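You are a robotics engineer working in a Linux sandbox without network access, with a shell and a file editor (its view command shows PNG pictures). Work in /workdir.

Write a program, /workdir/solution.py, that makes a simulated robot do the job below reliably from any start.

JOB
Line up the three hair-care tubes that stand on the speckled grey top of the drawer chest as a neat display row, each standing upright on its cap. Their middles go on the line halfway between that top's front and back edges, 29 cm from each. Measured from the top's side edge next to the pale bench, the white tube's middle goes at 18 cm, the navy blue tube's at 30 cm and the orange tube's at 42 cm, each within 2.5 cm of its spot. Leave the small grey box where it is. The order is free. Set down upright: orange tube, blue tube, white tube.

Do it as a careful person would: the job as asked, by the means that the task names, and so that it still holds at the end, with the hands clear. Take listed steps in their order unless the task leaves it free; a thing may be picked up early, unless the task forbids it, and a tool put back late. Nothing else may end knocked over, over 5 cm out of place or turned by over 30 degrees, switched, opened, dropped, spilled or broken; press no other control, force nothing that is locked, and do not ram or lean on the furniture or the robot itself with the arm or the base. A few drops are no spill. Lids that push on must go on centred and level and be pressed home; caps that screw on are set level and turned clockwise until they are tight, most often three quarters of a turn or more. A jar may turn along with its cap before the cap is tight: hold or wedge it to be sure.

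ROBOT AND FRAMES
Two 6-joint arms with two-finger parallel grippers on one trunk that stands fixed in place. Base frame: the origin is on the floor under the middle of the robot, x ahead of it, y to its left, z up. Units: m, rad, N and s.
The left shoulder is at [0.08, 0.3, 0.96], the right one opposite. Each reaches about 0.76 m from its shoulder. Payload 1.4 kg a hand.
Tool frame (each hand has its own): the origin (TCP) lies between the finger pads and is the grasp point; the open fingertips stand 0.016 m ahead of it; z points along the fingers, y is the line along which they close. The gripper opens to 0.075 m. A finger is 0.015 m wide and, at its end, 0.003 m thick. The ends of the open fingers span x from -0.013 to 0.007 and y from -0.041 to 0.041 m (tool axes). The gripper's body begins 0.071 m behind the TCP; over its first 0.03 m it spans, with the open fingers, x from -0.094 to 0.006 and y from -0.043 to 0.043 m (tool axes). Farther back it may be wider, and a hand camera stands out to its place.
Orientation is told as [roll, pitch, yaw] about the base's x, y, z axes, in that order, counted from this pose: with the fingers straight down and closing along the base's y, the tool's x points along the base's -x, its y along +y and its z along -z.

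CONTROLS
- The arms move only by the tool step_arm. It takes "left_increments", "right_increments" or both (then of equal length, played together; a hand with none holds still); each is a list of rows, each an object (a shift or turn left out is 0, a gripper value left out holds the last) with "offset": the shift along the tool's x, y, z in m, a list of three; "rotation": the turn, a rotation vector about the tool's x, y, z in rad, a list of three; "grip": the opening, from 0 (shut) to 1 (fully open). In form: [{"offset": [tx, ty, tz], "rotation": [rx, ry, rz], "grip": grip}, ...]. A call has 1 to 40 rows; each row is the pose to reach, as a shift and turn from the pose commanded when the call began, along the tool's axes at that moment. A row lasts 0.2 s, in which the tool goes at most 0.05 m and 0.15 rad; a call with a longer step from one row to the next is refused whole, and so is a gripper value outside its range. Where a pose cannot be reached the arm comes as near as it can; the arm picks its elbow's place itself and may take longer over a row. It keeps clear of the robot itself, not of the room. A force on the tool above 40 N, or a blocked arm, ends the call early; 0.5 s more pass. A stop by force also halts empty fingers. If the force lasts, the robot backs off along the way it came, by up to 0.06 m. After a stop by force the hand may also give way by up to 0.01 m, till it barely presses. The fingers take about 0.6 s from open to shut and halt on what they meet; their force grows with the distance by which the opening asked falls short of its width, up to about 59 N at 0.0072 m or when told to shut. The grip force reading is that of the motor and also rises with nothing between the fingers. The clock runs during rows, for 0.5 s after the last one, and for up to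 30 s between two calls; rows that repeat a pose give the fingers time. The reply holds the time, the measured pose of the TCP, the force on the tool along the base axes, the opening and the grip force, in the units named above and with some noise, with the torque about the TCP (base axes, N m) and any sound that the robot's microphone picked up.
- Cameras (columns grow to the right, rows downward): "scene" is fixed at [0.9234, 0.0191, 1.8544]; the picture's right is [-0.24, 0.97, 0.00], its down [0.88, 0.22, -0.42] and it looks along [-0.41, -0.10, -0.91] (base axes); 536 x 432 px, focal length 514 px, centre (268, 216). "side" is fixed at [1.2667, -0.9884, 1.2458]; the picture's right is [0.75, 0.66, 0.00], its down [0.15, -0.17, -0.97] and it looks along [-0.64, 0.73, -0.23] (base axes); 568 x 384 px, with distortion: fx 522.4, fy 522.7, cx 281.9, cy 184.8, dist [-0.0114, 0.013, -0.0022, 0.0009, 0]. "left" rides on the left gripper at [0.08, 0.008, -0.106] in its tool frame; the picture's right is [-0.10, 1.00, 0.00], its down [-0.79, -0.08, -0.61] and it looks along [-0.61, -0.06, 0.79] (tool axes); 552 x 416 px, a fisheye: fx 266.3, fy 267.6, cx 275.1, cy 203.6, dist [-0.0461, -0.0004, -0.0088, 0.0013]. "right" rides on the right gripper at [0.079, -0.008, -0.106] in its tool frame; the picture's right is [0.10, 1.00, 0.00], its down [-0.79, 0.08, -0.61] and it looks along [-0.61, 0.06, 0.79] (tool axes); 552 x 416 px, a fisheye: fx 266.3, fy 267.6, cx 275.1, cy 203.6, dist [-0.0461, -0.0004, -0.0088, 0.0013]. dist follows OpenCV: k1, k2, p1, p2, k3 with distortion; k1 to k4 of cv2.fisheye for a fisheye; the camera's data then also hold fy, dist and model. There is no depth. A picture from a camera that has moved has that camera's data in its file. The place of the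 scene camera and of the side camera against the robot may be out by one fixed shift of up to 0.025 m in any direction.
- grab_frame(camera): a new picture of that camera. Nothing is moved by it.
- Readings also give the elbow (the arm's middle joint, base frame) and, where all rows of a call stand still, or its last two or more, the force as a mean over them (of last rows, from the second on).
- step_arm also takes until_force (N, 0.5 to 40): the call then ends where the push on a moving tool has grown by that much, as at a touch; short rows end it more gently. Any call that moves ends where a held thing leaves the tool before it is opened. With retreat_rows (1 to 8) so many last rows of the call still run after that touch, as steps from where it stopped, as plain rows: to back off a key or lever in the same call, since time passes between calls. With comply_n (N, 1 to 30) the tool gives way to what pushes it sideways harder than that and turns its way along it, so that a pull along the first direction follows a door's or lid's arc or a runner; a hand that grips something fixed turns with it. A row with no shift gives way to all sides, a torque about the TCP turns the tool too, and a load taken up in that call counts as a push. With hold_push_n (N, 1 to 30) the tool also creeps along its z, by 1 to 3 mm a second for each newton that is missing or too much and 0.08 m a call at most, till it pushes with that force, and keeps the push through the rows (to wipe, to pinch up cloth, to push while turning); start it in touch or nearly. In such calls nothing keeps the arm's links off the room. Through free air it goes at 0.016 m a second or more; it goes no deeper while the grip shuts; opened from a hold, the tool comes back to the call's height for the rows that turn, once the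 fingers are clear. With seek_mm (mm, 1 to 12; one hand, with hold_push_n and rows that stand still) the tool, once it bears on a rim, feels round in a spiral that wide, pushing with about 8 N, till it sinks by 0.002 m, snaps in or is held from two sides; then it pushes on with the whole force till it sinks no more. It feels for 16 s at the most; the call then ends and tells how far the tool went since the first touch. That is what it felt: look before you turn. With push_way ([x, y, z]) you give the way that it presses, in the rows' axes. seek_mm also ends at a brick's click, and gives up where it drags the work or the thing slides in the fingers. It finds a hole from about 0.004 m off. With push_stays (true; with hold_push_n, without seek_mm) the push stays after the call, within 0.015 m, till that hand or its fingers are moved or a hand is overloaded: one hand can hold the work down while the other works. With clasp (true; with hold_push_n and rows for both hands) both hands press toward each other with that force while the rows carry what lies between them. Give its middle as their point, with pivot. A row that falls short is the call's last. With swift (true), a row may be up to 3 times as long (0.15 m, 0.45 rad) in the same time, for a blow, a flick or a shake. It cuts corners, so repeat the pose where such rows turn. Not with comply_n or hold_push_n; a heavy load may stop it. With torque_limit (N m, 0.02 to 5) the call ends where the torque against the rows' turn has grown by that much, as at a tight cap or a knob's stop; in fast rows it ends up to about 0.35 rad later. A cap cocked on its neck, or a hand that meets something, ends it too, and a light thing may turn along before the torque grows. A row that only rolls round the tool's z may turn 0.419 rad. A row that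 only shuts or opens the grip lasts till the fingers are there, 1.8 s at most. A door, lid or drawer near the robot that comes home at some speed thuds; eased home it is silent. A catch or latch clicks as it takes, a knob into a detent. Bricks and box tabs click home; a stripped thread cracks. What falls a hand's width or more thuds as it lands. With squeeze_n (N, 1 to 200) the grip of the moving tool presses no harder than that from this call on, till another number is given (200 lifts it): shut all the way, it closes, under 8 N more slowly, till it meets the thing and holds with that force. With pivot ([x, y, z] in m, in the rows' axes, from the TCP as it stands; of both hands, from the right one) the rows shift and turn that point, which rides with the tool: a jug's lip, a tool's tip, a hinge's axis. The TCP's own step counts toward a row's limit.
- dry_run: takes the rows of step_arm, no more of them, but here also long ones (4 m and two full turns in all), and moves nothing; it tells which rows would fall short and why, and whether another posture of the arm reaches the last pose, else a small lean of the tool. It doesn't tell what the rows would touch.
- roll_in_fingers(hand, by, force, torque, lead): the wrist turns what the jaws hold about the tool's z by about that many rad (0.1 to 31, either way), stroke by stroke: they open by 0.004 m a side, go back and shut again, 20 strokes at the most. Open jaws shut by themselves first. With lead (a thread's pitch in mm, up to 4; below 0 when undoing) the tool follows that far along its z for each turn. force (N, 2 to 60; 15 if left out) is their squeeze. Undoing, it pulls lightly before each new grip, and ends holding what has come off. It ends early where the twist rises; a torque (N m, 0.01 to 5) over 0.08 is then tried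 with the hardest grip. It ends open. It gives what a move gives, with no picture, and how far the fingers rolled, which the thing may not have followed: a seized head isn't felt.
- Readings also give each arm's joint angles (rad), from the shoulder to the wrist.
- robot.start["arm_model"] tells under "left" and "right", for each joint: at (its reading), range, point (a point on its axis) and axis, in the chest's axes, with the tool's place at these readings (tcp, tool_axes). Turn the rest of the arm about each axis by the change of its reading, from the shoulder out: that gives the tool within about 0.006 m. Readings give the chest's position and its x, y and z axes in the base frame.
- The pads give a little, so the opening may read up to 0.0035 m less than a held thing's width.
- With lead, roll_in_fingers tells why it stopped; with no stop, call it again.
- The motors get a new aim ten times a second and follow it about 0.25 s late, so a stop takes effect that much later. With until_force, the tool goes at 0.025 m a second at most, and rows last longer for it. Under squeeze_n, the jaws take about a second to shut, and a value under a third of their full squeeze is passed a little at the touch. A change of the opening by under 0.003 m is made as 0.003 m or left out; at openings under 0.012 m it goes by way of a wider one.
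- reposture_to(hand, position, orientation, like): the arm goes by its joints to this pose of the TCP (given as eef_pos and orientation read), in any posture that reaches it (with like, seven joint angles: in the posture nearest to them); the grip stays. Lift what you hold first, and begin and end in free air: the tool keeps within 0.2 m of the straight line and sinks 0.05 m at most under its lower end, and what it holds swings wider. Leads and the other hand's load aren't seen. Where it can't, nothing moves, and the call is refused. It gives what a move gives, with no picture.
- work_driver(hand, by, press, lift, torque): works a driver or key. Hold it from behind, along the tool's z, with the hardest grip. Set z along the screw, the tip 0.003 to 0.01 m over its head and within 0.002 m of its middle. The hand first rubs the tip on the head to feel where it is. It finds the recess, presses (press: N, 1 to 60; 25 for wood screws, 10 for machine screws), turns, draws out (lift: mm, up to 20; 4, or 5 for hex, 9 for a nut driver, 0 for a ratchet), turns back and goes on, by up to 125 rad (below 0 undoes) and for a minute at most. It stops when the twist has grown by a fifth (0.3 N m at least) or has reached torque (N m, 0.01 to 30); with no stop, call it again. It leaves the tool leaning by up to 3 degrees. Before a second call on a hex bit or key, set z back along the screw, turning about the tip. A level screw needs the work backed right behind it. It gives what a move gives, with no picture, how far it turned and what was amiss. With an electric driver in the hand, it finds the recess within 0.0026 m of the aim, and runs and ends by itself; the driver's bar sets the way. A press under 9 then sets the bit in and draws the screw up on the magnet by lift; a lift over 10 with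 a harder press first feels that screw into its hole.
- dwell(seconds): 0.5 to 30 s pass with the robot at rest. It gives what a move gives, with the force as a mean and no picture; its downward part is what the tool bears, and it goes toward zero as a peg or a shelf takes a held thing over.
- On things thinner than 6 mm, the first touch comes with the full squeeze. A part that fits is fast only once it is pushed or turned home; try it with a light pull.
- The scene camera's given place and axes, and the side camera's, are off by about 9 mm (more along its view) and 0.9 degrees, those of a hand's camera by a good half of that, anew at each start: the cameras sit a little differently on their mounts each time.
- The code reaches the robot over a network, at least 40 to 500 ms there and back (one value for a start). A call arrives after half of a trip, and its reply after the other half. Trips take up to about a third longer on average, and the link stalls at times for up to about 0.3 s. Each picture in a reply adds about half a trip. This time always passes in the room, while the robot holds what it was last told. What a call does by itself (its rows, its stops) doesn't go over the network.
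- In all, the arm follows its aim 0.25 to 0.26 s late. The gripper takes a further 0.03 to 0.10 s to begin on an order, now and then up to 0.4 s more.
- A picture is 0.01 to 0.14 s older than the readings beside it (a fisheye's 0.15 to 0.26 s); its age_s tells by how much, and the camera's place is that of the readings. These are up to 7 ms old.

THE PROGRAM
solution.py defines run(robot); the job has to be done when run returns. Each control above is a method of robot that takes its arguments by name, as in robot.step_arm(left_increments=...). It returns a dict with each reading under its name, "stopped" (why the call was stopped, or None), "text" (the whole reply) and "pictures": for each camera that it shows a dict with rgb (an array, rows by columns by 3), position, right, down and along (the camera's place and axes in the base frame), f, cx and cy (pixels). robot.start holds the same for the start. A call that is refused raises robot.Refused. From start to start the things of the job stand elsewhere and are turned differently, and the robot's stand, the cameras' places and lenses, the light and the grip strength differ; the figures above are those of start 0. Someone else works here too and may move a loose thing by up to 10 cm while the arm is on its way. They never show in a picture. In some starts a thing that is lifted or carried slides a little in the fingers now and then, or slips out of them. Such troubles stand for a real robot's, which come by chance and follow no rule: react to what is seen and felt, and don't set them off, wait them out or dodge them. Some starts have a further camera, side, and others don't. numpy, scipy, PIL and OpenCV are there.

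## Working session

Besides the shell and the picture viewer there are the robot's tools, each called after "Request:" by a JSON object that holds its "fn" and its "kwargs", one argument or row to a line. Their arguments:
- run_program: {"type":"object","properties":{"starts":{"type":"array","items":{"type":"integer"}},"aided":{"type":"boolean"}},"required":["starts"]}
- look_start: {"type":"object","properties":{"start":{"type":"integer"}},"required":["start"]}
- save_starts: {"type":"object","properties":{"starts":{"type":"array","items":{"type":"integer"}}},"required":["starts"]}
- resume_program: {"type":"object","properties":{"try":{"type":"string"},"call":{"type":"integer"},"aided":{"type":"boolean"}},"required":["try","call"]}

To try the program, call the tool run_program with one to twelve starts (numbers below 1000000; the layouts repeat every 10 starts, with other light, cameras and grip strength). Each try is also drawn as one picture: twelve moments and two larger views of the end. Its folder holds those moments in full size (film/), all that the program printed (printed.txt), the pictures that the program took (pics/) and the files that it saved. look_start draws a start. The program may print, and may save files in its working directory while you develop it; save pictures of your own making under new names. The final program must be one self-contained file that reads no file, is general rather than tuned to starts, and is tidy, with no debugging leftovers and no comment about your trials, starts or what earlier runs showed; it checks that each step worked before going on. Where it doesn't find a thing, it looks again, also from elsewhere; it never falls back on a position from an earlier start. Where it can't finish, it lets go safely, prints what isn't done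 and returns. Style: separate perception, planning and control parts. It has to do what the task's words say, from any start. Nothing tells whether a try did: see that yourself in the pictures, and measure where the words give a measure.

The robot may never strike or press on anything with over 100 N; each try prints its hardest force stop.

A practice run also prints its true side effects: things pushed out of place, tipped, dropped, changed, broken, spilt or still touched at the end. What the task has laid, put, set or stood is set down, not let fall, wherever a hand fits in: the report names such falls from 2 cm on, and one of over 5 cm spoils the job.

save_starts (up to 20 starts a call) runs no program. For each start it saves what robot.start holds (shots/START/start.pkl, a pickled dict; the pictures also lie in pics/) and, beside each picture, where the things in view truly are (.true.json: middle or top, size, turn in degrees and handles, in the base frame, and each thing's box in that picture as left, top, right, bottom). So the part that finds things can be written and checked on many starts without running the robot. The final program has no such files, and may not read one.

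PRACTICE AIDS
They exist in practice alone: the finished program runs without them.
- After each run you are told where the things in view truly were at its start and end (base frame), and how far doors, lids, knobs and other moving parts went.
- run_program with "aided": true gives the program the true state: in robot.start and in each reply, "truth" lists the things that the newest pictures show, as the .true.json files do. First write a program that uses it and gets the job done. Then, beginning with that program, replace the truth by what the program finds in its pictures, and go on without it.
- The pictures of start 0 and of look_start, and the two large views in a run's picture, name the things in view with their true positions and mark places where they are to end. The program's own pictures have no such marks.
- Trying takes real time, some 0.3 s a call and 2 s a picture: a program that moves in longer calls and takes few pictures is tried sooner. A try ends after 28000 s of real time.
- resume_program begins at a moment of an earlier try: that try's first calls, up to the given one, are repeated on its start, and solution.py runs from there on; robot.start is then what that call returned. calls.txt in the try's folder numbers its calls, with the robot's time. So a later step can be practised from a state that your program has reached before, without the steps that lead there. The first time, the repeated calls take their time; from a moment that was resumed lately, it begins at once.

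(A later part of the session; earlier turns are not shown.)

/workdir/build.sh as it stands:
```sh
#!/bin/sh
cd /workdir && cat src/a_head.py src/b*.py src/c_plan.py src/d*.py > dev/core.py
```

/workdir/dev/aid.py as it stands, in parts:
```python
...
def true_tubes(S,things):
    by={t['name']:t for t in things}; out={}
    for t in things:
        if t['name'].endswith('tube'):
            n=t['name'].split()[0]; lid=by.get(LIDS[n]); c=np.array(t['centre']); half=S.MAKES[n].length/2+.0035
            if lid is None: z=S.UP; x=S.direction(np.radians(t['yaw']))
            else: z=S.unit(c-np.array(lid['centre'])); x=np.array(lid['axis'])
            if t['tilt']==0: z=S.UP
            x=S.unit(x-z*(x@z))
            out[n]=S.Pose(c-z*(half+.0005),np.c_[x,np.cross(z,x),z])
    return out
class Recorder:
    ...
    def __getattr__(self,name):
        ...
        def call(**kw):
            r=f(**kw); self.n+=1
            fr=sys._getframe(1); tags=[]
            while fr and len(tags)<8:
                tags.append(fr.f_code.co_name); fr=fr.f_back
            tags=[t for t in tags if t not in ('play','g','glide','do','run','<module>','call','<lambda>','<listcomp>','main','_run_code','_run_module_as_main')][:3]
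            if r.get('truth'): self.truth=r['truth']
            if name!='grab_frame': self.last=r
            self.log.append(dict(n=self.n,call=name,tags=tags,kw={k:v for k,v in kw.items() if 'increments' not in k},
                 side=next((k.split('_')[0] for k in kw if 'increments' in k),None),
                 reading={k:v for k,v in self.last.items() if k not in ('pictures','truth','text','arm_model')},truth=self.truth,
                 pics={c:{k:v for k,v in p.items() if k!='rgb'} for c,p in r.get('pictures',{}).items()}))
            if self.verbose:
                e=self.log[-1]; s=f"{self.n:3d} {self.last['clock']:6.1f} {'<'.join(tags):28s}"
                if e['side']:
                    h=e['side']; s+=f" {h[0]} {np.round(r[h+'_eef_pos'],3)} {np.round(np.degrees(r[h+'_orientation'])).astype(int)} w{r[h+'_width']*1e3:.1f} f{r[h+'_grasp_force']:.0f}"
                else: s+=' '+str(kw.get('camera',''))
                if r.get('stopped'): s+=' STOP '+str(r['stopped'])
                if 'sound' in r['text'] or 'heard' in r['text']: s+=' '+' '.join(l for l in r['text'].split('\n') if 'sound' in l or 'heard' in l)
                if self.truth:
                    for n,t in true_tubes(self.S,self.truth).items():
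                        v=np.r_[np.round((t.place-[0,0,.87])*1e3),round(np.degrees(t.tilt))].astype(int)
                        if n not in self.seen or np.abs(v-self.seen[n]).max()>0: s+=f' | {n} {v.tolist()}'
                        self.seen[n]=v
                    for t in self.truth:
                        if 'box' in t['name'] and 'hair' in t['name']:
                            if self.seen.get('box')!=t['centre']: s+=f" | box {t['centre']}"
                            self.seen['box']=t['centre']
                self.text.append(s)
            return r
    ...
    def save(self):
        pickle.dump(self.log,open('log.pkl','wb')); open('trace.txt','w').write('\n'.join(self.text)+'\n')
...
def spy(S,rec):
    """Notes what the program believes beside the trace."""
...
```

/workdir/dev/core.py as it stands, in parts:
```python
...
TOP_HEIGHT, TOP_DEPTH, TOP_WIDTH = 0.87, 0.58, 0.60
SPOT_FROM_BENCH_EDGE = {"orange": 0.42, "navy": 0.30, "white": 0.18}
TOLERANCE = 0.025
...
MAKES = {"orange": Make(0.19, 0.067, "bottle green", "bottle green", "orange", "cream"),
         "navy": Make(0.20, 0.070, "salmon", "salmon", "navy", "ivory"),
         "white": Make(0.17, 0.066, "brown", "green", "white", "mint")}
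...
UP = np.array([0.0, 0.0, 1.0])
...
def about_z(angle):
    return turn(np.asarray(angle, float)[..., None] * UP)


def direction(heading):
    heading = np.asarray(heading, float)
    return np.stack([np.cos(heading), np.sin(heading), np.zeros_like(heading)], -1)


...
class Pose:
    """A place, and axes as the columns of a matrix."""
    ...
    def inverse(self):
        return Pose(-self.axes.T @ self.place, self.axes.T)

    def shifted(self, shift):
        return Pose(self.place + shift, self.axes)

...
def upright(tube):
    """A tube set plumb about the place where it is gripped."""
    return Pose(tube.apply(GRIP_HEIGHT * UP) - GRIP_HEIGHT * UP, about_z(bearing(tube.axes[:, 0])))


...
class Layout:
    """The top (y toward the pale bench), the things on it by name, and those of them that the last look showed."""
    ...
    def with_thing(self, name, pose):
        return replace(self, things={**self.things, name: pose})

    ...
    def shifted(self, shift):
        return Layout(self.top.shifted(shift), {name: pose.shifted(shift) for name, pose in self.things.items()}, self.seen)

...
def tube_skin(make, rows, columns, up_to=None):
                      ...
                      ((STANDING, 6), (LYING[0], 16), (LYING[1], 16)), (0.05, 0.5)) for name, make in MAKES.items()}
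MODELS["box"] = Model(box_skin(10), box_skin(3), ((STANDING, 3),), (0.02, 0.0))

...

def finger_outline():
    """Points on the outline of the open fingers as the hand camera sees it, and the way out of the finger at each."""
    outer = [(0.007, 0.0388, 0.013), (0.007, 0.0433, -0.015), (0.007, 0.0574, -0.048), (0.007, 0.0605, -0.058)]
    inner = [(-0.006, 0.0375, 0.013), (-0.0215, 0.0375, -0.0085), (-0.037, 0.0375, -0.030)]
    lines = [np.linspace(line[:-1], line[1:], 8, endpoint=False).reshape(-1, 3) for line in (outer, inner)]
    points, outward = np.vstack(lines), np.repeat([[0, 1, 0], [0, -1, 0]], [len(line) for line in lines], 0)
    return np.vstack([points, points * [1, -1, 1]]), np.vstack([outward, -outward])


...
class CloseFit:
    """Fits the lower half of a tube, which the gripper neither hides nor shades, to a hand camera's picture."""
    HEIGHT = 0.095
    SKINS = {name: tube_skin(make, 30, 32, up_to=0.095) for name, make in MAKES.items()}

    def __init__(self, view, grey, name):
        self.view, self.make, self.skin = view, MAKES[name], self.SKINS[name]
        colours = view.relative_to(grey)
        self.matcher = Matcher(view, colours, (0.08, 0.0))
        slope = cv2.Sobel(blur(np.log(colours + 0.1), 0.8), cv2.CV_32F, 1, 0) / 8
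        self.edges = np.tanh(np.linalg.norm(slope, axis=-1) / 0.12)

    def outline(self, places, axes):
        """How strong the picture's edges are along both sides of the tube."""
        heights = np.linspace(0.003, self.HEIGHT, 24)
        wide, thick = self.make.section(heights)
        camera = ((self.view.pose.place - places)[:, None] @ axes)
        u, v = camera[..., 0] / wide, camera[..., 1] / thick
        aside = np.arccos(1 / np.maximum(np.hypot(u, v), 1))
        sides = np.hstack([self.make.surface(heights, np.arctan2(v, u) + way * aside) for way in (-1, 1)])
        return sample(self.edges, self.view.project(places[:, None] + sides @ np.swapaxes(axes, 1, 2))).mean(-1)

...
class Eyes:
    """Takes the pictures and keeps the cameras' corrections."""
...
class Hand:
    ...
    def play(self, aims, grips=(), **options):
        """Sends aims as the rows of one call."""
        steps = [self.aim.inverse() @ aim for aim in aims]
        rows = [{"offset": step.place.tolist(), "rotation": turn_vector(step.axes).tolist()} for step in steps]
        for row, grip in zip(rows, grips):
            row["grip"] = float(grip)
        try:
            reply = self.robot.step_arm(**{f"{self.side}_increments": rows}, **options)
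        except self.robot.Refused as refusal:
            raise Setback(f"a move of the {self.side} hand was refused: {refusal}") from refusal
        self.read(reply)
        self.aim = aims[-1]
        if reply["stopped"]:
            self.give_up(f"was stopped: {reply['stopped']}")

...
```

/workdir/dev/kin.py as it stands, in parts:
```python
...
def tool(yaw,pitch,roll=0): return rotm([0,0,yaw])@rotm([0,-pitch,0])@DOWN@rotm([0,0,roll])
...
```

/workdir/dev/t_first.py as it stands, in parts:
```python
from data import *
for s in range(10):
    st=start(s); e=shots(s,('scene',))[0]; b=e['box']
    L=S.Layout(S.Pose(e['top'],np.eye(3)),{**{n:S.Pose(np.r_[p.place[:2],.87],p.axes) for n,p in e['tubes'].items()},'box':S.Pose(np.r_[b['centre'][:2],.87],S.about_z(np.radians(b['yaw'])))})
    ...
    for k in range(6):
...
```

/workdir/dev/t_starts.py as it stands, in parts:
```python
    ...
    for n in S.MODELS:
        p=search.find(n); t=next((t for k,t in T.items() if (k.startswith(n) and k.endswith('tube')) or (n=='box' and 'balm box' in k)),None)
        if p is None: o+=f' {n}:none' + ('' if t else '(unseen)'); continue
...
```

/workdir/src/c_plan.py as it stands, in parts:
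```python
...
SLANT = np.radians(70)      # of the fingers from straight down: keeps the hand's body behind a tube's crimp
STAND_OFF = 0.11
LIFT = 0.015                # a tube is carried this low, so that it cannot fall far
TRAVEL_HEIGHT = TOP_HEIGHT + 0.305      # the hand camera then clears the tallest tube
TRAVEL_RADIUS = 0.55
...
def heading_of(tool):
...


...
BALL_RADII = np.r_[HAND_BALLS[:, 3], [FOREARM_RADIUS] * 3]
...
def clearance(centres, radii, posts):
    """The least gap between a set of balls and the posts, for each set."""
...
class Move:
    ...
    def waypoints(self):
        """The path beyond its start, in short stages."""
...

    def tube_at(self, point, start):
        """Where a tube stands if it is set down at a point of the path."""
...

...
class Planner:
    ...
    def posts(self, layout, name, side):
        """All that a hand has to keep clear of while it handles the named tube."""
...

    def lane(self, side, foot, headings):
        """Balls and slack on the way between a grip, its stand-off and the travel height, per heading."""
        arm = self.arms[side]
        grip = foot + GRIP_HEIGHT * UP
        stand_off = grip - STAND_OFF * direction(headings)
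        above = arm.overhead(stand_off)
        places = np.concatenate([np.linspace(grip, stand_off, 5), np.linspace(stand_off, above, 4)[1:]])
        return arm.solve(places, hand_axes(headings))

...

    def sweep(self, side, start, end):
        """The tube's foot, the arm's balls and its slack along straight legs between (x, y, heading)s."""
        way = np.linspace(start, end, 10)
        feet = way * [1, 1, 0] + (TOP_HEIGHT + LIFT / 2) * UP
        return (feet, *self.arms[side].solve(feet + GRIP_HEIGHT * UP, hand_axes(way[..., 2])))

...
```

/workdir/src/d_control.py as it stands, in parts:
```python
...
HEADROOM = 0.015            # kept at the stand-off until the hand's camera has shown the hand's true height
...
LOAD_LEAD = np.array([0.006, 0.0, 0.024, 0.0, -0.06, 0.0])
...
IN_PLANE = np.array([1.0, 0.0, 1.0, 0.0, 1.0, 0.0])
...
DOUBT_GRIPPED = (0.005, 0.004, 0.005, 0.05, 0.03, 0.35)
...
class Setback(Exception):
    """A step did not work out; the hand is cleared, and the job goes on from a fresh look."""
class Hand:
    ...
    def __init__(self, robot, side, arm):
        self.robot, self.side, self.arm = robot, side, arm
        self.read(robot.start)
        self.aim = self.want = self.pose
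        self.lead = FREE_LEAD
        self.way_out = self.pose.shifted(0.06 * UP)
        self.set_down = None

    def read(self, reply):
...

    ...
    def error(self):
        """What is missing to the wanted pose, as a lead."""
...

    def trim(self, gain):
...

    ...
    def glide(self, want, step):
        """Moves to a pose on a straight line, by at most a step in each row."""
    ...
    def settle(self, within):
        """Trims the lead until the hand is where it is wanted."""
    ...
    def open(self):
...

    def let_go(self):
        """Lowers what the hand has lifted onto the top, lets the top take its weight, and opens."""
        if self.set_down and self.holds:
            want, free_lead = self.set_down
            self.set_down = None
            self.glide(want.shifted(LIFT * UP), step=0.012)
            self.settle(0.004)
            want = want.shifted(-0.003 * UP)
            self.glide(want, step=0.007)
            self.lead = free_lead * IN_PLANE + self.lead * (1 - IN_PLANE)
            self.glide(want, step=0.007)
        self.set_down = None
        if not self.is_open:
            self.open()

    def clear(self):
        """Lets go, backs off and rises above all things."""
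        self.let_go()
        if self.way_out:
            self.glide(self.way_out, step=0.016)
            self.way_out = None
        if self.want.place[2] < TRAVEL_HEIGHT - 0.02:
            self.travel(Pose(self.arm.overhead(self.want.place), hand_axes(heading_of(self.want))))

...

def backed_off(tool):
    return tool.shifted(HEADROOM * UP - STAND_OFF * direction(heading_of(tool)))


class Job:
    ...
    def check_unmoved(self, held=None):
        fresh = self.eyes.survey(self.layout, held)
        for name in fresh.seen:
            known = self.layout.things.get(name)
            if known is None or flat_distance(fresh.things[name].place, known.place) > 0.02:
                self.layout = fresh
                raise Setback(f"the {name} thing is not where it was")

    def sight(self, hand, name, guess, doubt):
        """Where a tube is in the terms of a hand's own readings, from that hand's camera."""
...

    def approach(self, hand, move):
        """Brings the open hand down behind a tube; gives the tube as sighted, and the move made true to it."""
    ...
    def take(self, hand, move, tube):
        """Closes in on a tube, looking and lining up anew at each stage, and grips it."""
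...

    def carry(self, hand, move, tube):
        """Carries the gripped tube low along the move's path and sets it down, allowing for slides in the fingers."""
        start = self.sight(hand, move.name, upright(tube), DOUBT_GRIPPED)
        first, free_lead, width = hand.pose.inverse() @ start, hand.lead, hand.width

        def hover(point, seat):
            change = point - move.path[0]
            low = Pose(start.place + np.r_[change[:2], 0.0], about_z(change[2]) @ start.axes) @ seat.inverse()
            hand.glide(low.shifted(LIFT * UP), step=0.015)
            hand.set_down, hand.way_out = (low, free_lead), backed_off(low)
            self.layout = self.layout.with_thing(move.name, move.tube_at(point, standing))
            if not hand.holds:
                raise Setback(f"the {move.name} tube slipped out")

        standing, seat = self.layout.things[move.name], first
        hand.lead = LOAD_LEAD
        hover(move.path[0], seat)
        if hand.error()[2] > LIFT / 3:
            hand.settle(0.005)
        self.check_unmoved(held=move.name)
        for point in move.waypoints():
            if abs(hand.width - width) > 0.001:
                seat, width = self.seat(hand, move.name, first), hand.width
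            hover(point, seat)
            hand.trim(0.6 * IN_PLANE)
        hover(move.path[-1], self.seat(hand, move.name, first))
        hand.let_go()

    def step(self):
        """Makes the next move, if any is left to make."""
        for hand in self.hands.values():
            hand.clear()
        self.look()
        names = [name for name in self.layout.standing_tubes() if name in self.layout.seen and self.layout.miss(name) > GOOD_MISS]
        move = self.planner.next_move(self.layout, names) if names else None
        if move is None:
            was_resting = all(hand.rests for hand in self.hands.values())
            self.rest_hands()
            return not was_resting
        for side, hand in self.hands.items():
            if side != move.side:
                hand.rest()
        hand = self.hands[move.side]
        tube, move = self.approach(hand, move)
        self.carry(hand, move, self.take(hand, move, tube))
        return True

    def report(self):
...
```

```bash
cd /workdir; python - <<'EOF'
def sub(p,old,new,count=1):
    s=open(p).read(); assert s.count(old)>=1,(p,old); open(p,'w').write(s.replace(old,new)) 
p='src/c_plan.py'
sub(p,'''STAND_OFF = 0.11
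''','''STAND_OFF = 0.11
FINGERS_CLEAR = 0.05        # this far behind a tube's axis, the fingertips just pass its crimp
''')
sub(p,'''    def lane(self, side, foot, headings):
        """Balls and slack on the way between a grip, its stand-off and the travel height, per heading."""
        arm = self.arms[side]
        grip = foot + GRIP_HEIGHT * UP
        stand_off = grip - STAND_OFF * direction(headings)
''','''    def lane(self, side, foot, headings, back=STAND_OFF):
        """Balls and slack on the way between a grip, its stand-off and the travel height, per heading."""
        arm = self.arms[side]
        grip = foot + GRIP_HEIGHT * UP
        stand_off = grip - back * direction(headings)
''')
sub(p,'''    def sweep(self, side, start, end):
''','''    def room_behind(self, layout, name, side, tool):
        """How far a hand that lets go of the named tube best backs off before it rises."""
        backs = np.linspace(STAND_OFF, FINGERS_CLEAR, 7)
        foot, headings = np.r_[tool.place[:2], TOP_HEIGHT], np.full(len(backs), heading_of(tool))
        balls, _ = self.lane(side, foot, headings, backs[:, None])
        gaps = clearance(balls, BALL_RADII, self.posts(layout, name, side))
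        return backs[np.minimum(gaps.min(0), backs - FINGERS_CLEAR).round(3).argmax()]

    def sweep(self, side, start, end):
''')
p='src/d_control.py'
sub(p,'''        self.way_out = self.pose.shifted(0.06 * UP)
        self.set_down = None
''','''        self.way_out = self.pose.shifted(0.06 * UP)
        self.unloaded_lead = None
''')
s=open(p).read()
old=s[s.index("    def let_go(self):"):s.index("    def clear(self):")]
sub(p,old,'''    def take_up_load(self):
        self.unloaded_lead, self.lead = self.lead, LOAD_LEAD

    def let_go(self):
        """Lowers what the hand has lifted onto the top, lets the top take its weight, and opens."""
        unloaded_lead, self.unloaded_lead = self.unloaded_lead, None
        if unloaded_lead is not None and self.holds:
            self.settle(0.004)
            self.glide(self.want.shifted(-(LIFT + 0.003) * UP), step=0.007)
            self.lead = unloaded_lead * IN_PLANE + self.lead * (1 - IN_PLANE)
            self.glide(self.want, step=0.007)
        if not self.is_open:
            self.open()

''')
sub(p,'''def backed_off(tool):
    return tool.shifted(HEADROOM * UP - STAND_OFF * direction(heading_of(tool)))
''','''def backed_off(tool, back=STAND_OFF, rise=HEADROOM):
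    return tool.shifted(rise * UP - back * direction(heading_of(tool)))
''')
s=open(p).read()
old=s[s.index("    def carry(self, hand, move, tube):"):s.index("    def step(self):")]
sub(p,old,'''    def carry(self, hand, move, tube):
        """Lifts the gripped tube and carries it low along the move's path, allowing for slides in the fingers."""
        standing = self.layout.things[move.name]
        start = self.sight(hand, move.name, upright(tube), DOUBT_GRIPPED)
        seat = first = hand.pose.inverse() @ start
        width = hand.width

        def hover(point, seat):
            change = point - move.path[0]
            tube = Pose(start.place + np.r_[change[:2], LIFT], about_z(change[2]) @ start.axes)
            self.layout = self.layout.with_thing(move.name, move.tube_at(point, standing))
            hand.glide(tube @ seat.inverse(), step=0.015)
            if not hand.holds:
                raise Setback(f"the {move.name} tube slipped out")

        hand.take_up_load()
        hover(move.path[0], seat)
        if hand.error()[2] > LIFT / 3:
            hand.settle(0.005)
        for point in move.waypoints():
            self.check_unmoved(held=move.name)
            if abs(hand.width - width) > 0.001:
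                seat, width = self.seat(hand, move.name, first), hand.width
            hover(point, seat)
            hand.trim(0.6 * IN_PLANE)
        hover(move.path[-1], self.seat(hand, move.name, first))

    def make(self, move):
        """Makes a move. Wherever the carrying ends, the tube is set down there and the hand is cleared."""
        hand = self.hands[move.side]
        tube, move = self.approach(hand, move)
        tube = self.take(hand, move, tube)
        try:
            self.carry(hand, move, tube)
        finally:
            hand.way_out = backed_off(hand.want, self.planner.room_behind(self.layout, move.name, hand.side, hand.want), 0.0)

''')
sub(p,'''        hand = self.hands[move.side]
        tube, move = self.approach(hand, move)
        self.carry(hand, move, self.take(hand, move, tube))
        return True
''','''        self.make(move)
        return True
''')
sub(p,'''raise Setback(f"the {name} thing is not where it was")''','''raise Setback(f"the {title(name)} is not where it was")''')
EOF
grep -n "tube\b" src/d_control.py | grep -E "Setback|print"
```

```text
207:            raise Setback(f"the {name} tube is not in front of the {hand.side} hand")
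222:            raise Setback(f"the cameras disagree about the {name} tube")
226:            raise Setback(f"the {name} tube has no clear way from here")
241:            raise Setback(f"the fingers missed the {move.name} tube")
264:                raise Setback(f"the {move.name} tube slipped out")
308:                print(f"Not done: the {name} tube was not found.")
310:                print(f"Not done: the {name} tube is not standing.")
313:                print(f"{'Done' if miss < TOLERANCE else 'Not done'}: the {name} tube stands {1000 * miss:.0f} mm from its spot.")
```

```bash
cd /workdir; python - <<'EOF'
import re
def sub(p,old,new):
    s=open(p).read(); assert s.count(old)>=1,(p,old); open(p,'w').write(s.replace(old,new)) 
p='src/d_control.py'
sub(p,'''def backed_off(tool, back=STAND_OFF, rise=HEADROOM):
    return tool.shifted(rise * UP - back * direction(heading_of(tool)))
''','''def backed_off(tool, back=STAND_OFF):
    return tool.shifted(HEADROOM * UP - back * direction(heading_of(tool)))
''')
sub(p,'''            hand.way_out = backed_off(hand.want, self.planner.room_behind(self.layout, move.name, hand.side, hand.want), 0.0)
''','''            room = self.planner.room_behind(self.layout, move.name, hand.side, hand.want)
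            hand.way_out = backed_off(hand.want, room)
        hand.clear()
''')
sub(p,'{title(name)}','{name}')
sub(p,'{name} tube','{name}'); sub(p,'{move.name} tube','{move.name}')
p='src/a_head.py'
sub(p,'{"orange": 0.42, "navy": 0.30, "white": 0.18}','{"orange tube": 0.42, "navy tube": 0.30, "white tube": 0.18}')
for n in 'orange','navy','white': sub(p,f'"{n}": Make',f'"{n} tube": Make')
sub('src/b3_tube.py','MODELS["box"]','MODELS["grey box"]')
sub('dev/aid.py',"out[n]=S.Pose","out[n+' tube']=S.Pose"); sub('dev/aid.py',"S.MAKES[n].length","S.MAKES[n+' tube'].length")
sub('dev/aid.py',"f' | {n} {v.tolist()}'","f' | {n[0]} {v.tolist()}'")
for f in 'dev/t_track.py','dev/t_starts.py','dev/t_first.py': sub(f,"'box'","'grey box'")
sub('dev/t_starts.py','k.startswith(n)','k.startswith(n.split()[0])')
sub('src/b4_close.py','''    HEIGHT = 0.095
    SKINS = {name: tube_skin(make, 30, 32, up_to=0.095) for name, make in MAKES.items()}
''','''    SKINS = {name: tube_skin(make, 30, 32, up_to=LOWER_HALF) for name, make in MAKES.items()}
''')
sub('src/b4_close.py','self.HEIGHT','LOWER_HALF')
sub('src/b4_close.py','''

def finger_outline''','''

LOWER_HALF = 0.095


def finger_outline''')
EOF
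./build.sh; python dev/t_starts.py 100 101; python dev/t_first.py | head -3
cat > dev/faults.py <<'EOF'
"""Development only: faults made by the test harness, to exercise the program's recovery."""
import sys,numpy as np
from dataclasses import replace
def stack():
    fr=sys._getframe(1); out=[]
    while fr: out.append(fr.f_code.co_name); fr=fr.f_back
    return out
def inject(S,rec,kind,nth=3):
    state={'n':0}
    real=rec.__getattr__('step_arm')
    if kind in('drop','stop'):
        def step_arm(**kw):
            key=next(k for k in kw if 'increments' in k); rows=kw[key]
            if 'hover' in stack() and len(rows)>=4:
                state['n']+=1
                if state['n']==nth:
                    rec.text.append('## FAULT '+kind); rows=[dict(r) for r in rows]
                    if kind=='drop': rows[1]['grip']=1.0; r=real(**{key:rows[:3]})
                    else: r=real(**{key:rows[:2]})
                    return dict(r,stopped='made up by the harness')
            return real(**kw)
        rec.step_arm=step_arm
    if kind in('moved','moved_late','moved_other'):
        f=S.Eyes.survey
        def survey(self,layout,held=None):
            r=f(self,layout,held); st=stack()
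            if kind=='moved' and 'look' in st and state['n']<1 or kind=='moved_late' and state['n']<3:
                state['n']+=1; rec.text.append('## FAULT '+kind)
                return replace(r,things={n:p.shifted(np.array([.02,.07,0]) if n in S.MAKES else 0) for n,p in r.things.items()})
            if kind=='moved_other' and held:
                state['n']+=1
                if state['n']==nth:
                    rec.text.append('## FAULT '+kind); n=next(n for n in r.seen if n in S.MAKES)
                    return r.with_thing(n,r.things[n].shifted([.03,0,0]))
            return r
        S.Eyes.survey=survey
    if kind.startswith('hide'):
        f=S.Eyes.survey; name=kind.split('_')[1]+' tube'
        def survey(self,layout,held=None):
            r=f(self,layout,held); old={name:layout.things[name]} if name in layout.things else {}
            return S.Layout(r.top,{**{n:p for n,p in r.things.items() if n!=name},**old},r.seen-{name})
        S.Eyes.survey=survey
EOF
cat > solution.py <<'EOF'
import sys,os
sys.path.insert(0,'/workdir/dev')
import core as S, aid, faults
PLAN={0:('drop',2),1:('stop',2),2:('moved_other',2),3:('drop',1),4:('moved',1),5:('moved_late',1),6:('stop',2),7:('hide_white',1),8:('hide_navy',1),9:('hide_orange',1)}
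def run(robot):
    rec=aid.Recorder(S,robot); 
    print(os.getcwd())
    T={t['name']:t for t in robot.start['truth']}
    key=round(T['orange conditioner tube']['centre'][1]*1e3),round(T['orange conditioner tube']['centre'][0]*1e3)
    k=[(-18,500),(-94,500),(134,550),(-30,431),(-38,500),(20,432),(-30,455),(130,500),(-87,500),(12,550)].index(key)
    print(PLAN[k]); faults.inject(S,rec,*PLAN[k]); aid.spy(S,rec)
    try: S.run(rec)
    finally: rec.save()
EOF
cp solution.py dev/stub_faults.py
```

```text
err, evidence, xy, z, yaw
[[ 2.793  2.304 10.03   4.491  0.203]
 [ 3.673  2.306 17.542  5.337  0.268]
 [ 4.377  2.308 23.552  6.013  0.32 ]
 [ 4.553  2.308 25.055  6.182  0.333]]Traceback (most recent call last):
  File "/workdir/dev/t_first.py", line 3, in <module>
    st=start(s); e=shots(s,('scene',))[0]; b=e['grey box']
                                             ~^^^^^^^^^^^^
KeyError: 'grey box'
```

```bash
cd /workdir; sed -i "s/e\['grey box'\]/e['box']/" dev/t_first.py dev/t_track.py; sed -i '/print(os.getcwd())/d' solution.py dev/stub_faults.py; python dev/t_first.py | head -3
```

```text
0  |   ol c 7.7 [41 98 84 22 35 42 24 66] |   nl c 3.4 [138 124 143  40 131  73  40  57] |   wl c 4.2 [ 55 126  62  44 135  97  37  38]
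1  |   or c 5.3 [ 49  96 134  37  32  25  38  68] |   nl c 3.4 [153 142 128  44 143  58  44  57] |   wl c 4.4 [ 63  83  33  47 146  85  41  38]
2  |   or c 4.4 [ 37  67  39  70 112 138  37  39] |   wl c 3.9 [45 99 98 44 59 45 45 74] |   or c 3.6 [125 109 133 170 198  63 170 188] |   nl c 4.3 [ 91 132 136  36  83  41  36  53]
```

Request:
{"fn": "run_program", "kwargs": {
  "starts": [30],
  "aided": true
}}

```text
start 30: the program ran to its end; ended at 173 s after 141 calls; force stops 0; side effects: none; picture: runs/017_start30/film.png
truly, at the start (base frame, m): orange conditioner tube middle [0.5, -0.018, 0.969], turned 110.0 degrees; supply chest worktop top [0.62, 0.02, 0.87], turned 90.0 degrees; navy hair mask tube middle [0.52, 0.112, 0.974], turned 60.0 degrees; white scalp cream tube middle [0.51, -0.158, 0.959], turned 130.0 degrees; scalp cream flip lid middle [0.51, -0.158, 0.873], turned to -0.0 degrees (shut 0.0, open 150.0); hair mask flip lid middle [0.52, 0.112, 0.873], turned to -0.0 degrees (shut 0.0, open 150.0); conditioner flip lid middle [0.5, -0.018, 0.873], turned to -0.0 degrees (shut 0.0, open 150.0)
truly, at the end (base frame, m): orange conditioner tube middle [0.618, -0.101, 0.969], turned 98.0 degrees; supply chest worktop top [0.62, 0.02, 0.87], turned 90.0 degrees; navy hair mask tube middle [0.624, 0.015, 0.974], turned 40.0 degrees; white scalp cream tube middle [0.619, 0.142, 0.959], turned 131.0 degrees
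truly, parts that move: scalp cream flip lid turns from 0 (shut) to 150 (open) degrees: -0 at the start, -0 to -0 on the way, -0 at the end; hair mask flip lid turns from 0 (shut) to 150 (open) degrees: -0 at the start, -0 to -0 on the way, -0 at the end; conditioner flip lid turns from 0 (shut) to 150 (open) degrees: -0 at the start, -0 to -0 on the way, -0 at the end; top supply chest drawer slides from 0 (shut) to 445 (open) mm: 0 at the start, 0 to 0 on the way, 0 at the end; second supply chest drawer slides from 0 (shut) to 445 (open) mm: 0 at the start, 0 to 0 on the way, 0 at the end
('drop', 2)
Setback: the left hand was stopped: made up by the harness.
```

```bash
cd /workdir; grep -n -B8 -A22 FAULT runs/017_start30/trace.txt | cut -c1-170
```

```text
38- 25   35.1 grab<survey<check_unmoved    scene
39-   saw o[-120, -35]? n[-103, 94] w[-111, -178] g[170, 12] top[621, 19]
40- 26   37.0 step_arm<hover<carry         l [ 0.544 -0.045  0.984] [ -9 -70 -13] w49.3 f23 | o [544, -48, 23, 0]
41- 27   37.0 grab<survey<check_unmoved    scene | o [545, -49, 23, 1]
42-   saw o[-72, -63]? n[-103, 94] w[-111, -178] g[170, 12] top[621, 19]
43- 28   37.0 grab<close_up<sight          left
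44-   fit q0.92 foot[544, -51, 24] d[-1, -2, 1] lean[1.1, 2.8]
45-   in hand [2, 0, -2] lead[9, 0, 26, -7, -77, 8]
46:## FAULT drop
47- 29   39.4 step_arm<hover<carry         l [ 0.587 -0.07   1.008] [-12 -75 -20] w74.9 f0 | o [558, -59, 0, 0]
48-## Setback: the left hand was stopped: made up by the harness.
49- 30   41.3 step_arm<clear<step          l [ 0.523 -0.027  1.022] [-10 -74 -21] w74.9 f0
50- 31   42.9 step_arm<travel<clear        l [ 0.509 -0.019  1.183] [ -1 -70 -31] w74.9 f0
51- 32   42.9 grab<survey<look             scene
52-   saw o[-62, -76] n[-103, 94] w[-111, -178] g[170, 12] top[621, 19]
53-   plan navy tube left [[0.518, 0.113, -0.559], [0.596, 0.079, -0.95], [0.621, 0.019, -0.977]] 6.4
54- 33   47.2 step_arm<travel<approach     l [0.43  0.171 1.184] [  1 -70 -33] w74.9 f0
55- 34   47.2 grab<survey<check_unmoved    scene
56-   saw o[-62, -76] n[-103, 94] w[-111, -178] g[170, 12] top[621, 19]
57- 35   50.1 step_arm<approach<make       l [0.428 0.171 0.986] [  1 -70 -33] w74.9 f0
58- 36   50.1 grab<survey<check_unmoved    scene
59-   saw o[-62, -76] n[-103, 94] w[-111, -178] g[170, 12] top[621, 19]
60- 37   50.1 grab<close_up<sight          left
61-   fit q0.88 foot[518, 107, -4] d[1, -5, -4] lean[3.9, 1.5]
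62-   fit q0.79 foot[521, 106, -4] d[3, -7, -4] lean[2.7, 1.9]
63-   in hand [116, 0, -30] lead[0, 0, 8, 0, 0, 0]
64- 38   54.0 step_arm<take<make           l [0.491 0.135 0.963] [ -8 -67 -25] w74.9 f0
65- 39   54.0 grab<close_up<sight          left
66-   fit q0.89 foot[518, 107, -1] d[-6, -3, 3] lean[2.6, 1.5]
67-   in hand [42, -3, -5] lead[0, 0, 6, 0, -2, 0]
68- 40   55.6 step_arm<take<make           l [0.492 0.134 0.964] [ -7 -68 -26] w74.9 f0
```

Request:
{"fn": "run_program", "kwargs": {
  "starts": [31,32,33,34,35,36,37,38,39],
  "aided": true
}}

```text
start 31: the program ran to its end; ended at 166 s after 139 calls; force stops 0; side effects: none; picture: runs/018_start31/film.png
truly, at the start (base frame, m): orange conditioner tube middle [0.5, -0.094, 0.969], turned 110.0 degrees; supply chest worktop top [0.62, -0.03, 0.87], turned 90.0 degrees; navy hair mask tube middle [0.52, 0.036, 0.974], turned 60.0 degrees; white scalp cream tube middle [0.51, -0.234, 0.959], turned 130.0 degrees; scalp cream flip lid middle [0.51, -0.234, 0.873], turned to -0.0 degrees (shut 0.0, open 150.0); conditioner flip lid middle [0.5, -0.094, 0.873], turned to -0.0 degrees (shut 0.0, open 150.0); hair mask flip lid middle [0.52, 0.036, 0.873], turned to -0.0 degrees (shut 0.0, open 150.0)
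truly, at the end (base frame, m): orange conditioner tube middle [0.613, -0.148, 0.969], turned 73.0 degrees; supply chest worktop top [0.62, -0.03, 0.87], turned 90.0 degrees; navy hair mask tube middle [0.621, -0.029, 0.974], turned 60.0 degrees; white scalp cream tube middle [0.61, 0.095, 0.959], turned 131.0 degrees; conditioner flip lid middle [0.614, -0.148, 0.873], turned to -0.0 degrees (shut 0.0, open 150.0)
truly, parts that move: scalp cream flip lid turns from 0 (shut) to 150 (open) degrees: -0 at the start, -0 to -0 on the way, -0 at the end; conditioner flip lid turns from 0 (shut) to 150 (open) degrees: -0 at the start, -0 to -0 on the way, -0 at the end; hair mask flip lid turns from 0 (shut) to 150 (open) degrees: -0 at the start, -0 to -0 on the way, -0 at the end; top supply chest drawer slides from 0 (shut) to 445 (open) mm: 0 at the start, 0 to 0 on the way, 0 at the end; second supply chest drawer slides from 0 (shut) to 445 (open) mm: 0 at the start, 0 to 0 on the way, 0 at the end
('stop', 2)
Setback: the right hand was stopped: made up by the harness.

start 32: the program ran to its end; ended at 270 s after 174 calls; force stops 0; side effects: none; picture: runs/018_start32/film.png
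truly, at the start (base frame, m): orange conditioner tube middle [0.55, 0.134, 0.969], turned 110.0 degrees; supply chest worktop top [0.67, 0.02, 0.87], turned 90.0 degrees; navy hair mask tube middle [0.57, 0.264, 0.974], turned 60.0 degrees; white scalp cream tube middle [0.56, -0.006, 0.959], turned 130.0 degrees; hair mask flip lid middle [0.57, 0.264, 0.873], turned to -0.0 degrees (shut 0.0, open 150.0); conditioner flip lid middle [0.55, 0.134, 0.873], turned to -0.0 degrees (shut 0.0, open 150.0); scalp cream flip lid middle [0.56, -0.006, 0.873], turned to -0.0 degrees (shut 0.0, open 150.0)
truly, at the end (base frame, m): orange conditioner tube middle [0.67, -0.094, 0.969], turned 99.0 degrees; supply chest worktop top [0.67, 0.02, 0.87], turned 90.0 degrees; navy hair mask tube middle [0.676, 0.013, 0.974], turned 56.0 degrees; white scalp cream tube middle [0.677, 0.137, 0.959], turned 171.0 degrees
truly, parts that move: hair mask flip lid turns from 0 (shut) to 150 (open) degrees: -0 at the start, -0 to -0 on the way, -0 at the end; conditioner flip lid turns from 0 (shut) to 150 (open) degrees: -0 at the start, -0 to -0 on the way, -0 at the end; scalp cream flip lid turns from 0 (shut) to 150 (open) degrees: -0 at the start, -0 to -0 on the way, -0 at the end; top supply chest drawer slides from 0 (shut) to 445 (open) mm: 0 at the start, 0 to 0 on the way, 0 at the end; second supply chest drawer slides from 0 (shut) to 445 (open) mm: 0 at the start, 0 to 0 on the way, 0 at the end
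('moved_other', 2)
Setback: the white tube is not where it was.

start 33: the program ran to its end; ended at 188 s after 128 calls; force stops 0; side effects: white tube tipped; white tube was dropped, not set down; picture: runs/018_start33/film.png
truly, at the start (base frame, m): orange conditioner tube middle [0.431, -0.03, 0.969], turned 110.0 degrees; supply chest worktop top [0.62, -0.03, 0.87], turned 90.0 degrees; navy hair mask tube middle [0.451, 0.1, 0.974], turned 60.0 degrees; white scalp cream tube middle [0.441, -0.17, 0.959], turned 130.0 degrees; scalp cream flip lid middle [0.441, -0.17, 0.873], turned to -0.0 degrees (shut 0.0, open 150.0); hair mask flip lid middle [0.451, 0.1, 0.873], turned to -0.0 degrees (shut 0.0, open 150.0); conditioner flip lid middle [0.431, -0.03, 0.873], turned to -0.0 degrees (shut 0.0, open 150.0)
truly, at the end (base frame, m): orange conditioner tube middle [0.625, -0.144, 0.969], turned 142.0 degrees; supply chest worktop top [0.62, -0.03, 0.87], turned 90.0 degrees; navy hair mask tube middle [0.625, -0.027, 0.974], turned 68.0 degrees; white scalp cream tube middle [0.566, -0.155, 0.888], turned 34.0 degrees; scalp cream flip lid middle [0.521, -0.084, 0.899], turned to -0.0 degrees (shut 0.0, open 150.0)
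truly, parts that move: scalp cream flip lid turns from 0 (shut) to 150 (open) degrees: -0 at the start, -0 to -0 on the way, -0 at the end; hair mask flip lid turns from 0 (shut) to 150 (open) degrees: -0 at the start, -0 to -0 on the way, -0 at the end; conditioner flip lid turns from 0 (shut) to 150 (open) degrees: -0 at the start, -0 to -0 on the way, -0 at the end; top supply chest drawer slides from 0 (shut) to 445 (open) mm: 0 at the start, 0 to 0 on the way, 0 at the end; second supply chest drawer slides from 0 (shut) to 445 (open) mm: 0 at the start, 0 to 0 on the way, 0 at the end
('drop', 1)
Setback: the left hand was stopped: made up by the harness.
Setback: the left hand was stopped: stopped in row 4 (left hand): the held thing left the tool; the commanded pose is now the measured one.
Not done: the white tube is not standing.

start 34: the program ran to its end; ended at 152 s after 113 calls; force stops 0; side effects: none; picture: runs/018_start34/film.png
truly, at the start (base frame, m): orange conditioner tube middle [0.5, -0.038, 0.969], turned 110.0 degrees; supply chest worktop top [0.62, 0.02, 0.87], turned 90.0 degrees; navy hair mask tube middle [0.52, 0.092, 0.974], turned 60.0 degrees; white scalp cream tube middle [0.51, -0.178, 0.959], turned 130.0 degrees; scalp cream flip lid middle [0.51, -0.178, 0.873], turned to -0.0 degrees (shut 0.0, open 150.0); hair mask flip lid middle [0.52, 0.092, 0.873], turned to -0.0 degrees (shut 0.0, open 150.0); conditioner flip lid middle [0.5, -0.038, 0.873], turned to -0.0 degrees (shut 0.0, open 150.0)
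truly, at the end (base frame, m): orange conditioner tube middle [0.617, -0.103, 0.969], turned 95.0 degrees; supply chest worktop top [0.62, 0.02, 0.87], turned 90.0 degrees; navy hair mask tube middle [0.625, 0.025, 0.974], turned 60.0 degrees; white scalp cream tube middle [0.609, 0.138, 0.959], turned 124.0 degrees; scalp cream flip lid middle [0.609, 0.138, 0.873], turned to -0.0 degrees (shut 0.0, open 150.0)
truly, parts that move: scalp cream flip lid turns from 0 (shut) to 150 (open) degrees: -0 at the start, -0 to -0 on the way, -0 at the end; hair mask flip lid turns from 0 (shut) to 150 (open) degrees: -0 at the start, -0 to -0 on the way, -0 at the end; conditioner flip lid turns from 0 (shut) to 150 (open) degrees: -0 at the start, -0 to -0 on the way, -0 at the end; top supply chest drawer slides from 0 (shut) to 445 (open) mm: 0 at the start, 0 to 0 on the way, 0 at the end
('moved', 1)
Setback: the white tube is not where it was.

start 35: the program ran to its end; ended at 173 s after 103 calls; force stops 0; side effects: white tube tipped; picture: runs/018_start35/film.png
truly, at the start (base frame, m): orange conditioner tube middle [0.432, 0.02, 0.969], turned 110.0 degrees; supply chest worktop top [0.62, 0.02, 0.87], turned 90.0 degrees; navy hair mask tube middle [0.452, 0.15, 0.974], turned 60.0 degrees; white scalp cream tube middle [0.442, -0.12, 0.959], turned 130.0 degrees; hair mask flip lid middle [0.452, 0.15, 0.873], turned to -0.0 degrees (shut 0.0, open 150.0); scalp cream flip lid middle [0.442, -0.12, 0.873], turned to -0.0 degrees (shut 0.0, open 150.0); conditioner flip lid middle [0.432, 0.02, 0.873], turned to -0.0 degrees (shut 0.0, open 150.0)
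truly, at the end (base frame, m): orange conditioner tube middle [0.617, -0.109, 0.969], turned 136.0 degrees; supply chest worktop top [0.62, 0.02, 0.87], turned 90.0 degrees; navy hair mask tube middle [0.625, 0.021, 0.974], turned 56.0 degrees; white scalp cream tube middle [0.341, -0.244, 0.888], turned 12.0 degrees; scalp cream flip lid middle [0.322, -0.161, 0.899], turned to -0.0 degrees (shut 0.0, open 150.0)
truly, parts that move: hair mask flip lid turns from 0 (shut) to 150 (open) degrees: -0 at the start, -0 to -0 on the way, -0 at the end; scalp cream flip lid turns from 0 (shut) to 150 (open) degrees: -0 at the start, -0 to -0 on the way, -0 at the end; conditioner flip lid turns from 0 (shut) to 150 (open) degrees: -0 at the start, -0 to -0 on the way, -0 at the end; top supply chest drawer slides from 0 (shut) to 445 (open) mm: 0 at the start, 0 to 0 on the way, 0 at the end; second supply chest drawer slides from 0 (shut) to 445 (open) mm: 0 at the start, 0 to 0 on the way, 0 at the end
('moved_late', 1)
Setback: the navy tube is not where it was.
Not done: the white tube is not standing.

start 36: the program ran to its end; ended at 266 s after 177 calls; force stops 0; side effects: none; picture: runs/018_start36/film.png
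truly, at the start (base frame, m): orange conditioner tube middle [0.455, -0.03, 0.969], turned 110.0 degrees; supply chest worktop top [0.67, -0.03, 0.87], turned 90.0 degrees; navy hair mask tube middle [0.475, 0.1, 0.974], turned 60.0 degrees; white scalp cream tube middle [0.465, -0.17, 0.959], turned 130.0 degrees; scalp cream flip lid middle [0.465, -0.17, 0.873], turned to -0.0 degrees (shut 0.0, open 150.0); hair mask flip lid middle [0.475, 0.1, 0.873], turned to -0.0 degrees (shut 0.0, open 150.0); conditioner flip lid middle [0.455, -0.03, 0.873], turned to -0.0 degrees (shut 0.0, open 150.0)
truly, at the end (base frame, m): orange conditioner tube middle [0.668, -0.153, 0.969], turned 154.0 degrees; supply chest worktop top [0.67, -0.03, 0.87], turned 90.0 degrees; navy hair mask tube middle [0.67, -0.028, 0.974], turned 28.0 degrees; white scalp cream tube middle [0.667, 0.082, 0.959], turned 117.0 degrees
truly, parts that move: scalp cream flip lid turns from 0 (shut) to 150 (open) degrees: -0 at the start, -0 to -0 on the way, -0 at the end; hair mask flip lid turns from 0 (shut) to 150 (open) degrees: -0 at the start, -0 to -0 on the way, -0 at the end; conditioner flip lid turns from 0 (shut) to 150 (open) degrees: -0 at the start, -0 to -0 on the way, -0 at the end; top supply chest drawer slides from 0 (shut) to 445 (open) mm: 0 at the start, 0 to 0 on the way, 0 at the end; second supply chest drawer slides from 0 (shut) to 445 (open) mm: 0 at the start, 0 to 0 on the way, 0 at the end
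('stop', 2)
Setback: the right hand was stopped: made up by the harness.

start 37: the program ran to its end; ended at 196 s after 141 calls; force stops 0; side effects: none; picture: runs/018_start37/film.png
truly, at the start (base frame, m): orange conditioner tube middle [0.5, 0.13, 0.969], turned 110.0 degrees; supply chest worktop top [0.62, 0.02, 0.87], turned 90.0 degrees; navy hair mask tube middle [0.52, 0.26, 0.974], turned 60.0 degrees; white scalp cream tube middle [0.51, -0.01, 0.959], turned 130.0 degrees; hair mask flip lid middle [0.52, 0.26, 0.873], turned to -0.0 degrees (shut 0.0, open 150.0); conditioner flip lid middle [0.5, 0.13, 0.873], turned to -0.0 degrees (shut 0.0, open 150.0); scalp cream flip lid middle [0.51, -0.01, 0.873], turned to -0.0 degrees (shut 0.0, open 150.0)
truly, at the end (base frame, m): orange conditioner tube middle [0.45, -0.166, 0.969], turned 79.0 degrees; supply chest worktop top [0.62, 0.02, 0.87], turned 90.0 degrees; navy hair mask tube middle [0.52, 0.26, 0.974], turned 60.0 degrees; white scalp cream tube middle [0.51, -0.01, 0.959], turned 130.0 degrees; conditioner flip lid middle [0.451, -0.166, 0.873], turned to -0.0 degrees (shut 0.0, open 150.0); hair mask flip lid middle [0.52, 0.26, 0.873], turned to -0.0 degrees (shut 0.0, open 150.0)
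truly, parts that move: hair mask flip lid turns from 0 (shut) to 150 (open) degrees: -0 at the start, -0 to -0 on the way, -0 at the end; conditioner flip lid turns from 0 (shut) to 150 (open) degrees: -0 at the start, -0 to -0 on the way, -0 at the end; scalp cream flip lid turns from 0 (shut) to 150 (open) degrees: -0 at the start, -0 to -0 on the way, -0 at the end; top supply chest drawer slides from 0 (shut) to 445 (open) mm: 0 at the start, 0 to 0 on the way, 0 at the end; second supply chest drawer slides from 0 (shut) to 445 (open) mm: 0 at the start, 0 to 0 on the way, 0 at the end
('hide_white', 1)
Setback: the left hand did not get where it was sent.
Not done: the orange tube stands 179 mm from its spot.
Not done: the navy tube stands 257 mm from its spot.
Not done: the white tube was not found.

start 38: the program ran to its end; ended at 177 s after 102 calls; force stops 0; side effects: none; picture: runs/018_start38/film.png
truly, at the start (base frame, m): orange conditioner tube middle [0.5, -0.087, 0.969], turned 110.0 degrees; supply chest worktop top [0.62, 0.02, 0.87], turned 90.0 degrees; navy hair mask tube middle [0.52, 0.043, 0.974], turned 60.0 degrees; white scalp cream tube middle [0.51, -0.227, 0.959], turned 130.0 degrees; scalp cream flip lid middle [0.51, -0.227, 0.873], turned to -0.0 degrees (shut 0.0, open 150.0); conditioner flip lid middle [0.5, -0.087, 0.873], turned to -0.0 degrees (shut 0.0, open 150.0); hair mask flip lid middle [0.52, 0.043, 0.873], turned to -0.0 degrees (shut 0.0, open 150.0); top supply chest drawer middle [0.686, 0.02, 0.744], slid to 0.0 (shut 0.0, open 0.445)
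truly, at the end (base frame, m): orange conditioner tube middle [0.5, -0.087, 0.969], turned 110.0 degrees; supply chest worktop top [0.62, 0.02, 0.87], turned 90.0 degrees; navy hair mask tube middle [0.52, 0.043, 0.974], turned 60.0 degrees; white scalp cream tube middle [0.51, -0.227, 0.959], turned 130.0 degrees; scalp cream flip lid middle [0.51, -0.227, 0.873], turned to -0.0 degrees (shut 0.0, open 150.0); conditioner flip lid middle [0.5, -0.087, 0.873], turned to -0.0 degrees (shut 0.0, open 150.0)
truly, parts that move: scalp cream flip lid turns from 0 (shut) to 150 (open) degrees: -0 at the start, -0 to -0 on the way, -0 at the end; conditioner flip lid turns from 0 (shut) to 150 (open) degrees: -0 at the start, -0 to -0 on the way, -0 at the end; hair mask flip lid turns from 0 (shut) to 150 (open) degrees: -0 at the start, -0 to -0 on the way, -0 at the end; top supply chest drawer slides from 0 (shut) to 445 (open) mm: 0 at the start, 0 to 0 on the way, 0 at the end
('hide_navy', 1)
Setback: the left hand did not get where it was sent.
Not done: the orange tube stands 121 mm from its spot.
Not done: the navy tube was not found.
Not done: the white tube stands 384 mm from its spot.

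start 39: the program ran to its end; ended at 313 s after 174 calls; force stops 0; side effects: none; picture: runs/018_start39/film.png
truly, at the start (base frame, m): orange conditioner tube middle [0.55, 0.012, 0.969], turned 110.0 degrees; supply chest worktop top [0.67, 0.07, 0.87], turned 90.0 degrees; navy hair mask tube middle [0.57, 0.142, 0.974], turned 60.0 degrees; white scalp cream tube middle [0.56, -0.128, 0.959], turned 130.0 degrees; scalp cream flip lid middle [0.56, -0.128, 0.873], turned to -0.0 degrees (shut 0.0, open 150.0); hair mask flip lid middle [0.57, 0.142, 0.873], turned to -0.0 degrees (shut 0.0, open 150.0); conditioner flip lid middle [0.55, 0.012, 0.873], turned to -0.0 degrees (shut 0.0, open 150.0)
truly, at the end (base frame, m): orange conditioner tube middle [0.55, 0.012, 0.969], turned 110.0 degrees; supply chest worktop top [0.67, 0.07, 0.87], turned 90.0 degrees; navy hair mask tube middle [0.57, 0.142, 0.974], turned 60.0 degrees; white scalp cream tube middle [0.56, -0.128, 0.959], turned 130.0 degrees; conditioner flip lid middle [0.55, 0.012, 0.873], turned to -0.0 degrees (shut 0.0, open 150.0); hair mask flip lid middle [0.57, 0.142, 0.873], turned to -0.0 degrees (shut 0.0, open 150.0); scalp cream flip lid middle [0.56, -0.128, 0.873], turned to -0.0 degrees (shut 0.0, open 150.0)
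truly, parts that move: scalp cream flip lid turns from 0 (shut) to 150 (open) degrees: -0 at the start, -0 to -0 on the way, -0 at the end; hair mask flip lid turns from 0 (shut) to 150 (open) degrees: -0 at the start, -0 to -0 on the way, -0 at the end; conditioner flip lid turns from 0 (shut) to 150 (open) degrees: -0 at the start, -0 to -0 on the way, -0 at the end
('hide_orange', 1)
Setback: the left hand did not get where it was sent.
Not done: the orange tube stands 128 mm from its spot.
Not done: the navy tube stands 126 mm from its spot.
Not done: the white tube stands 338 mm from its spot.
```

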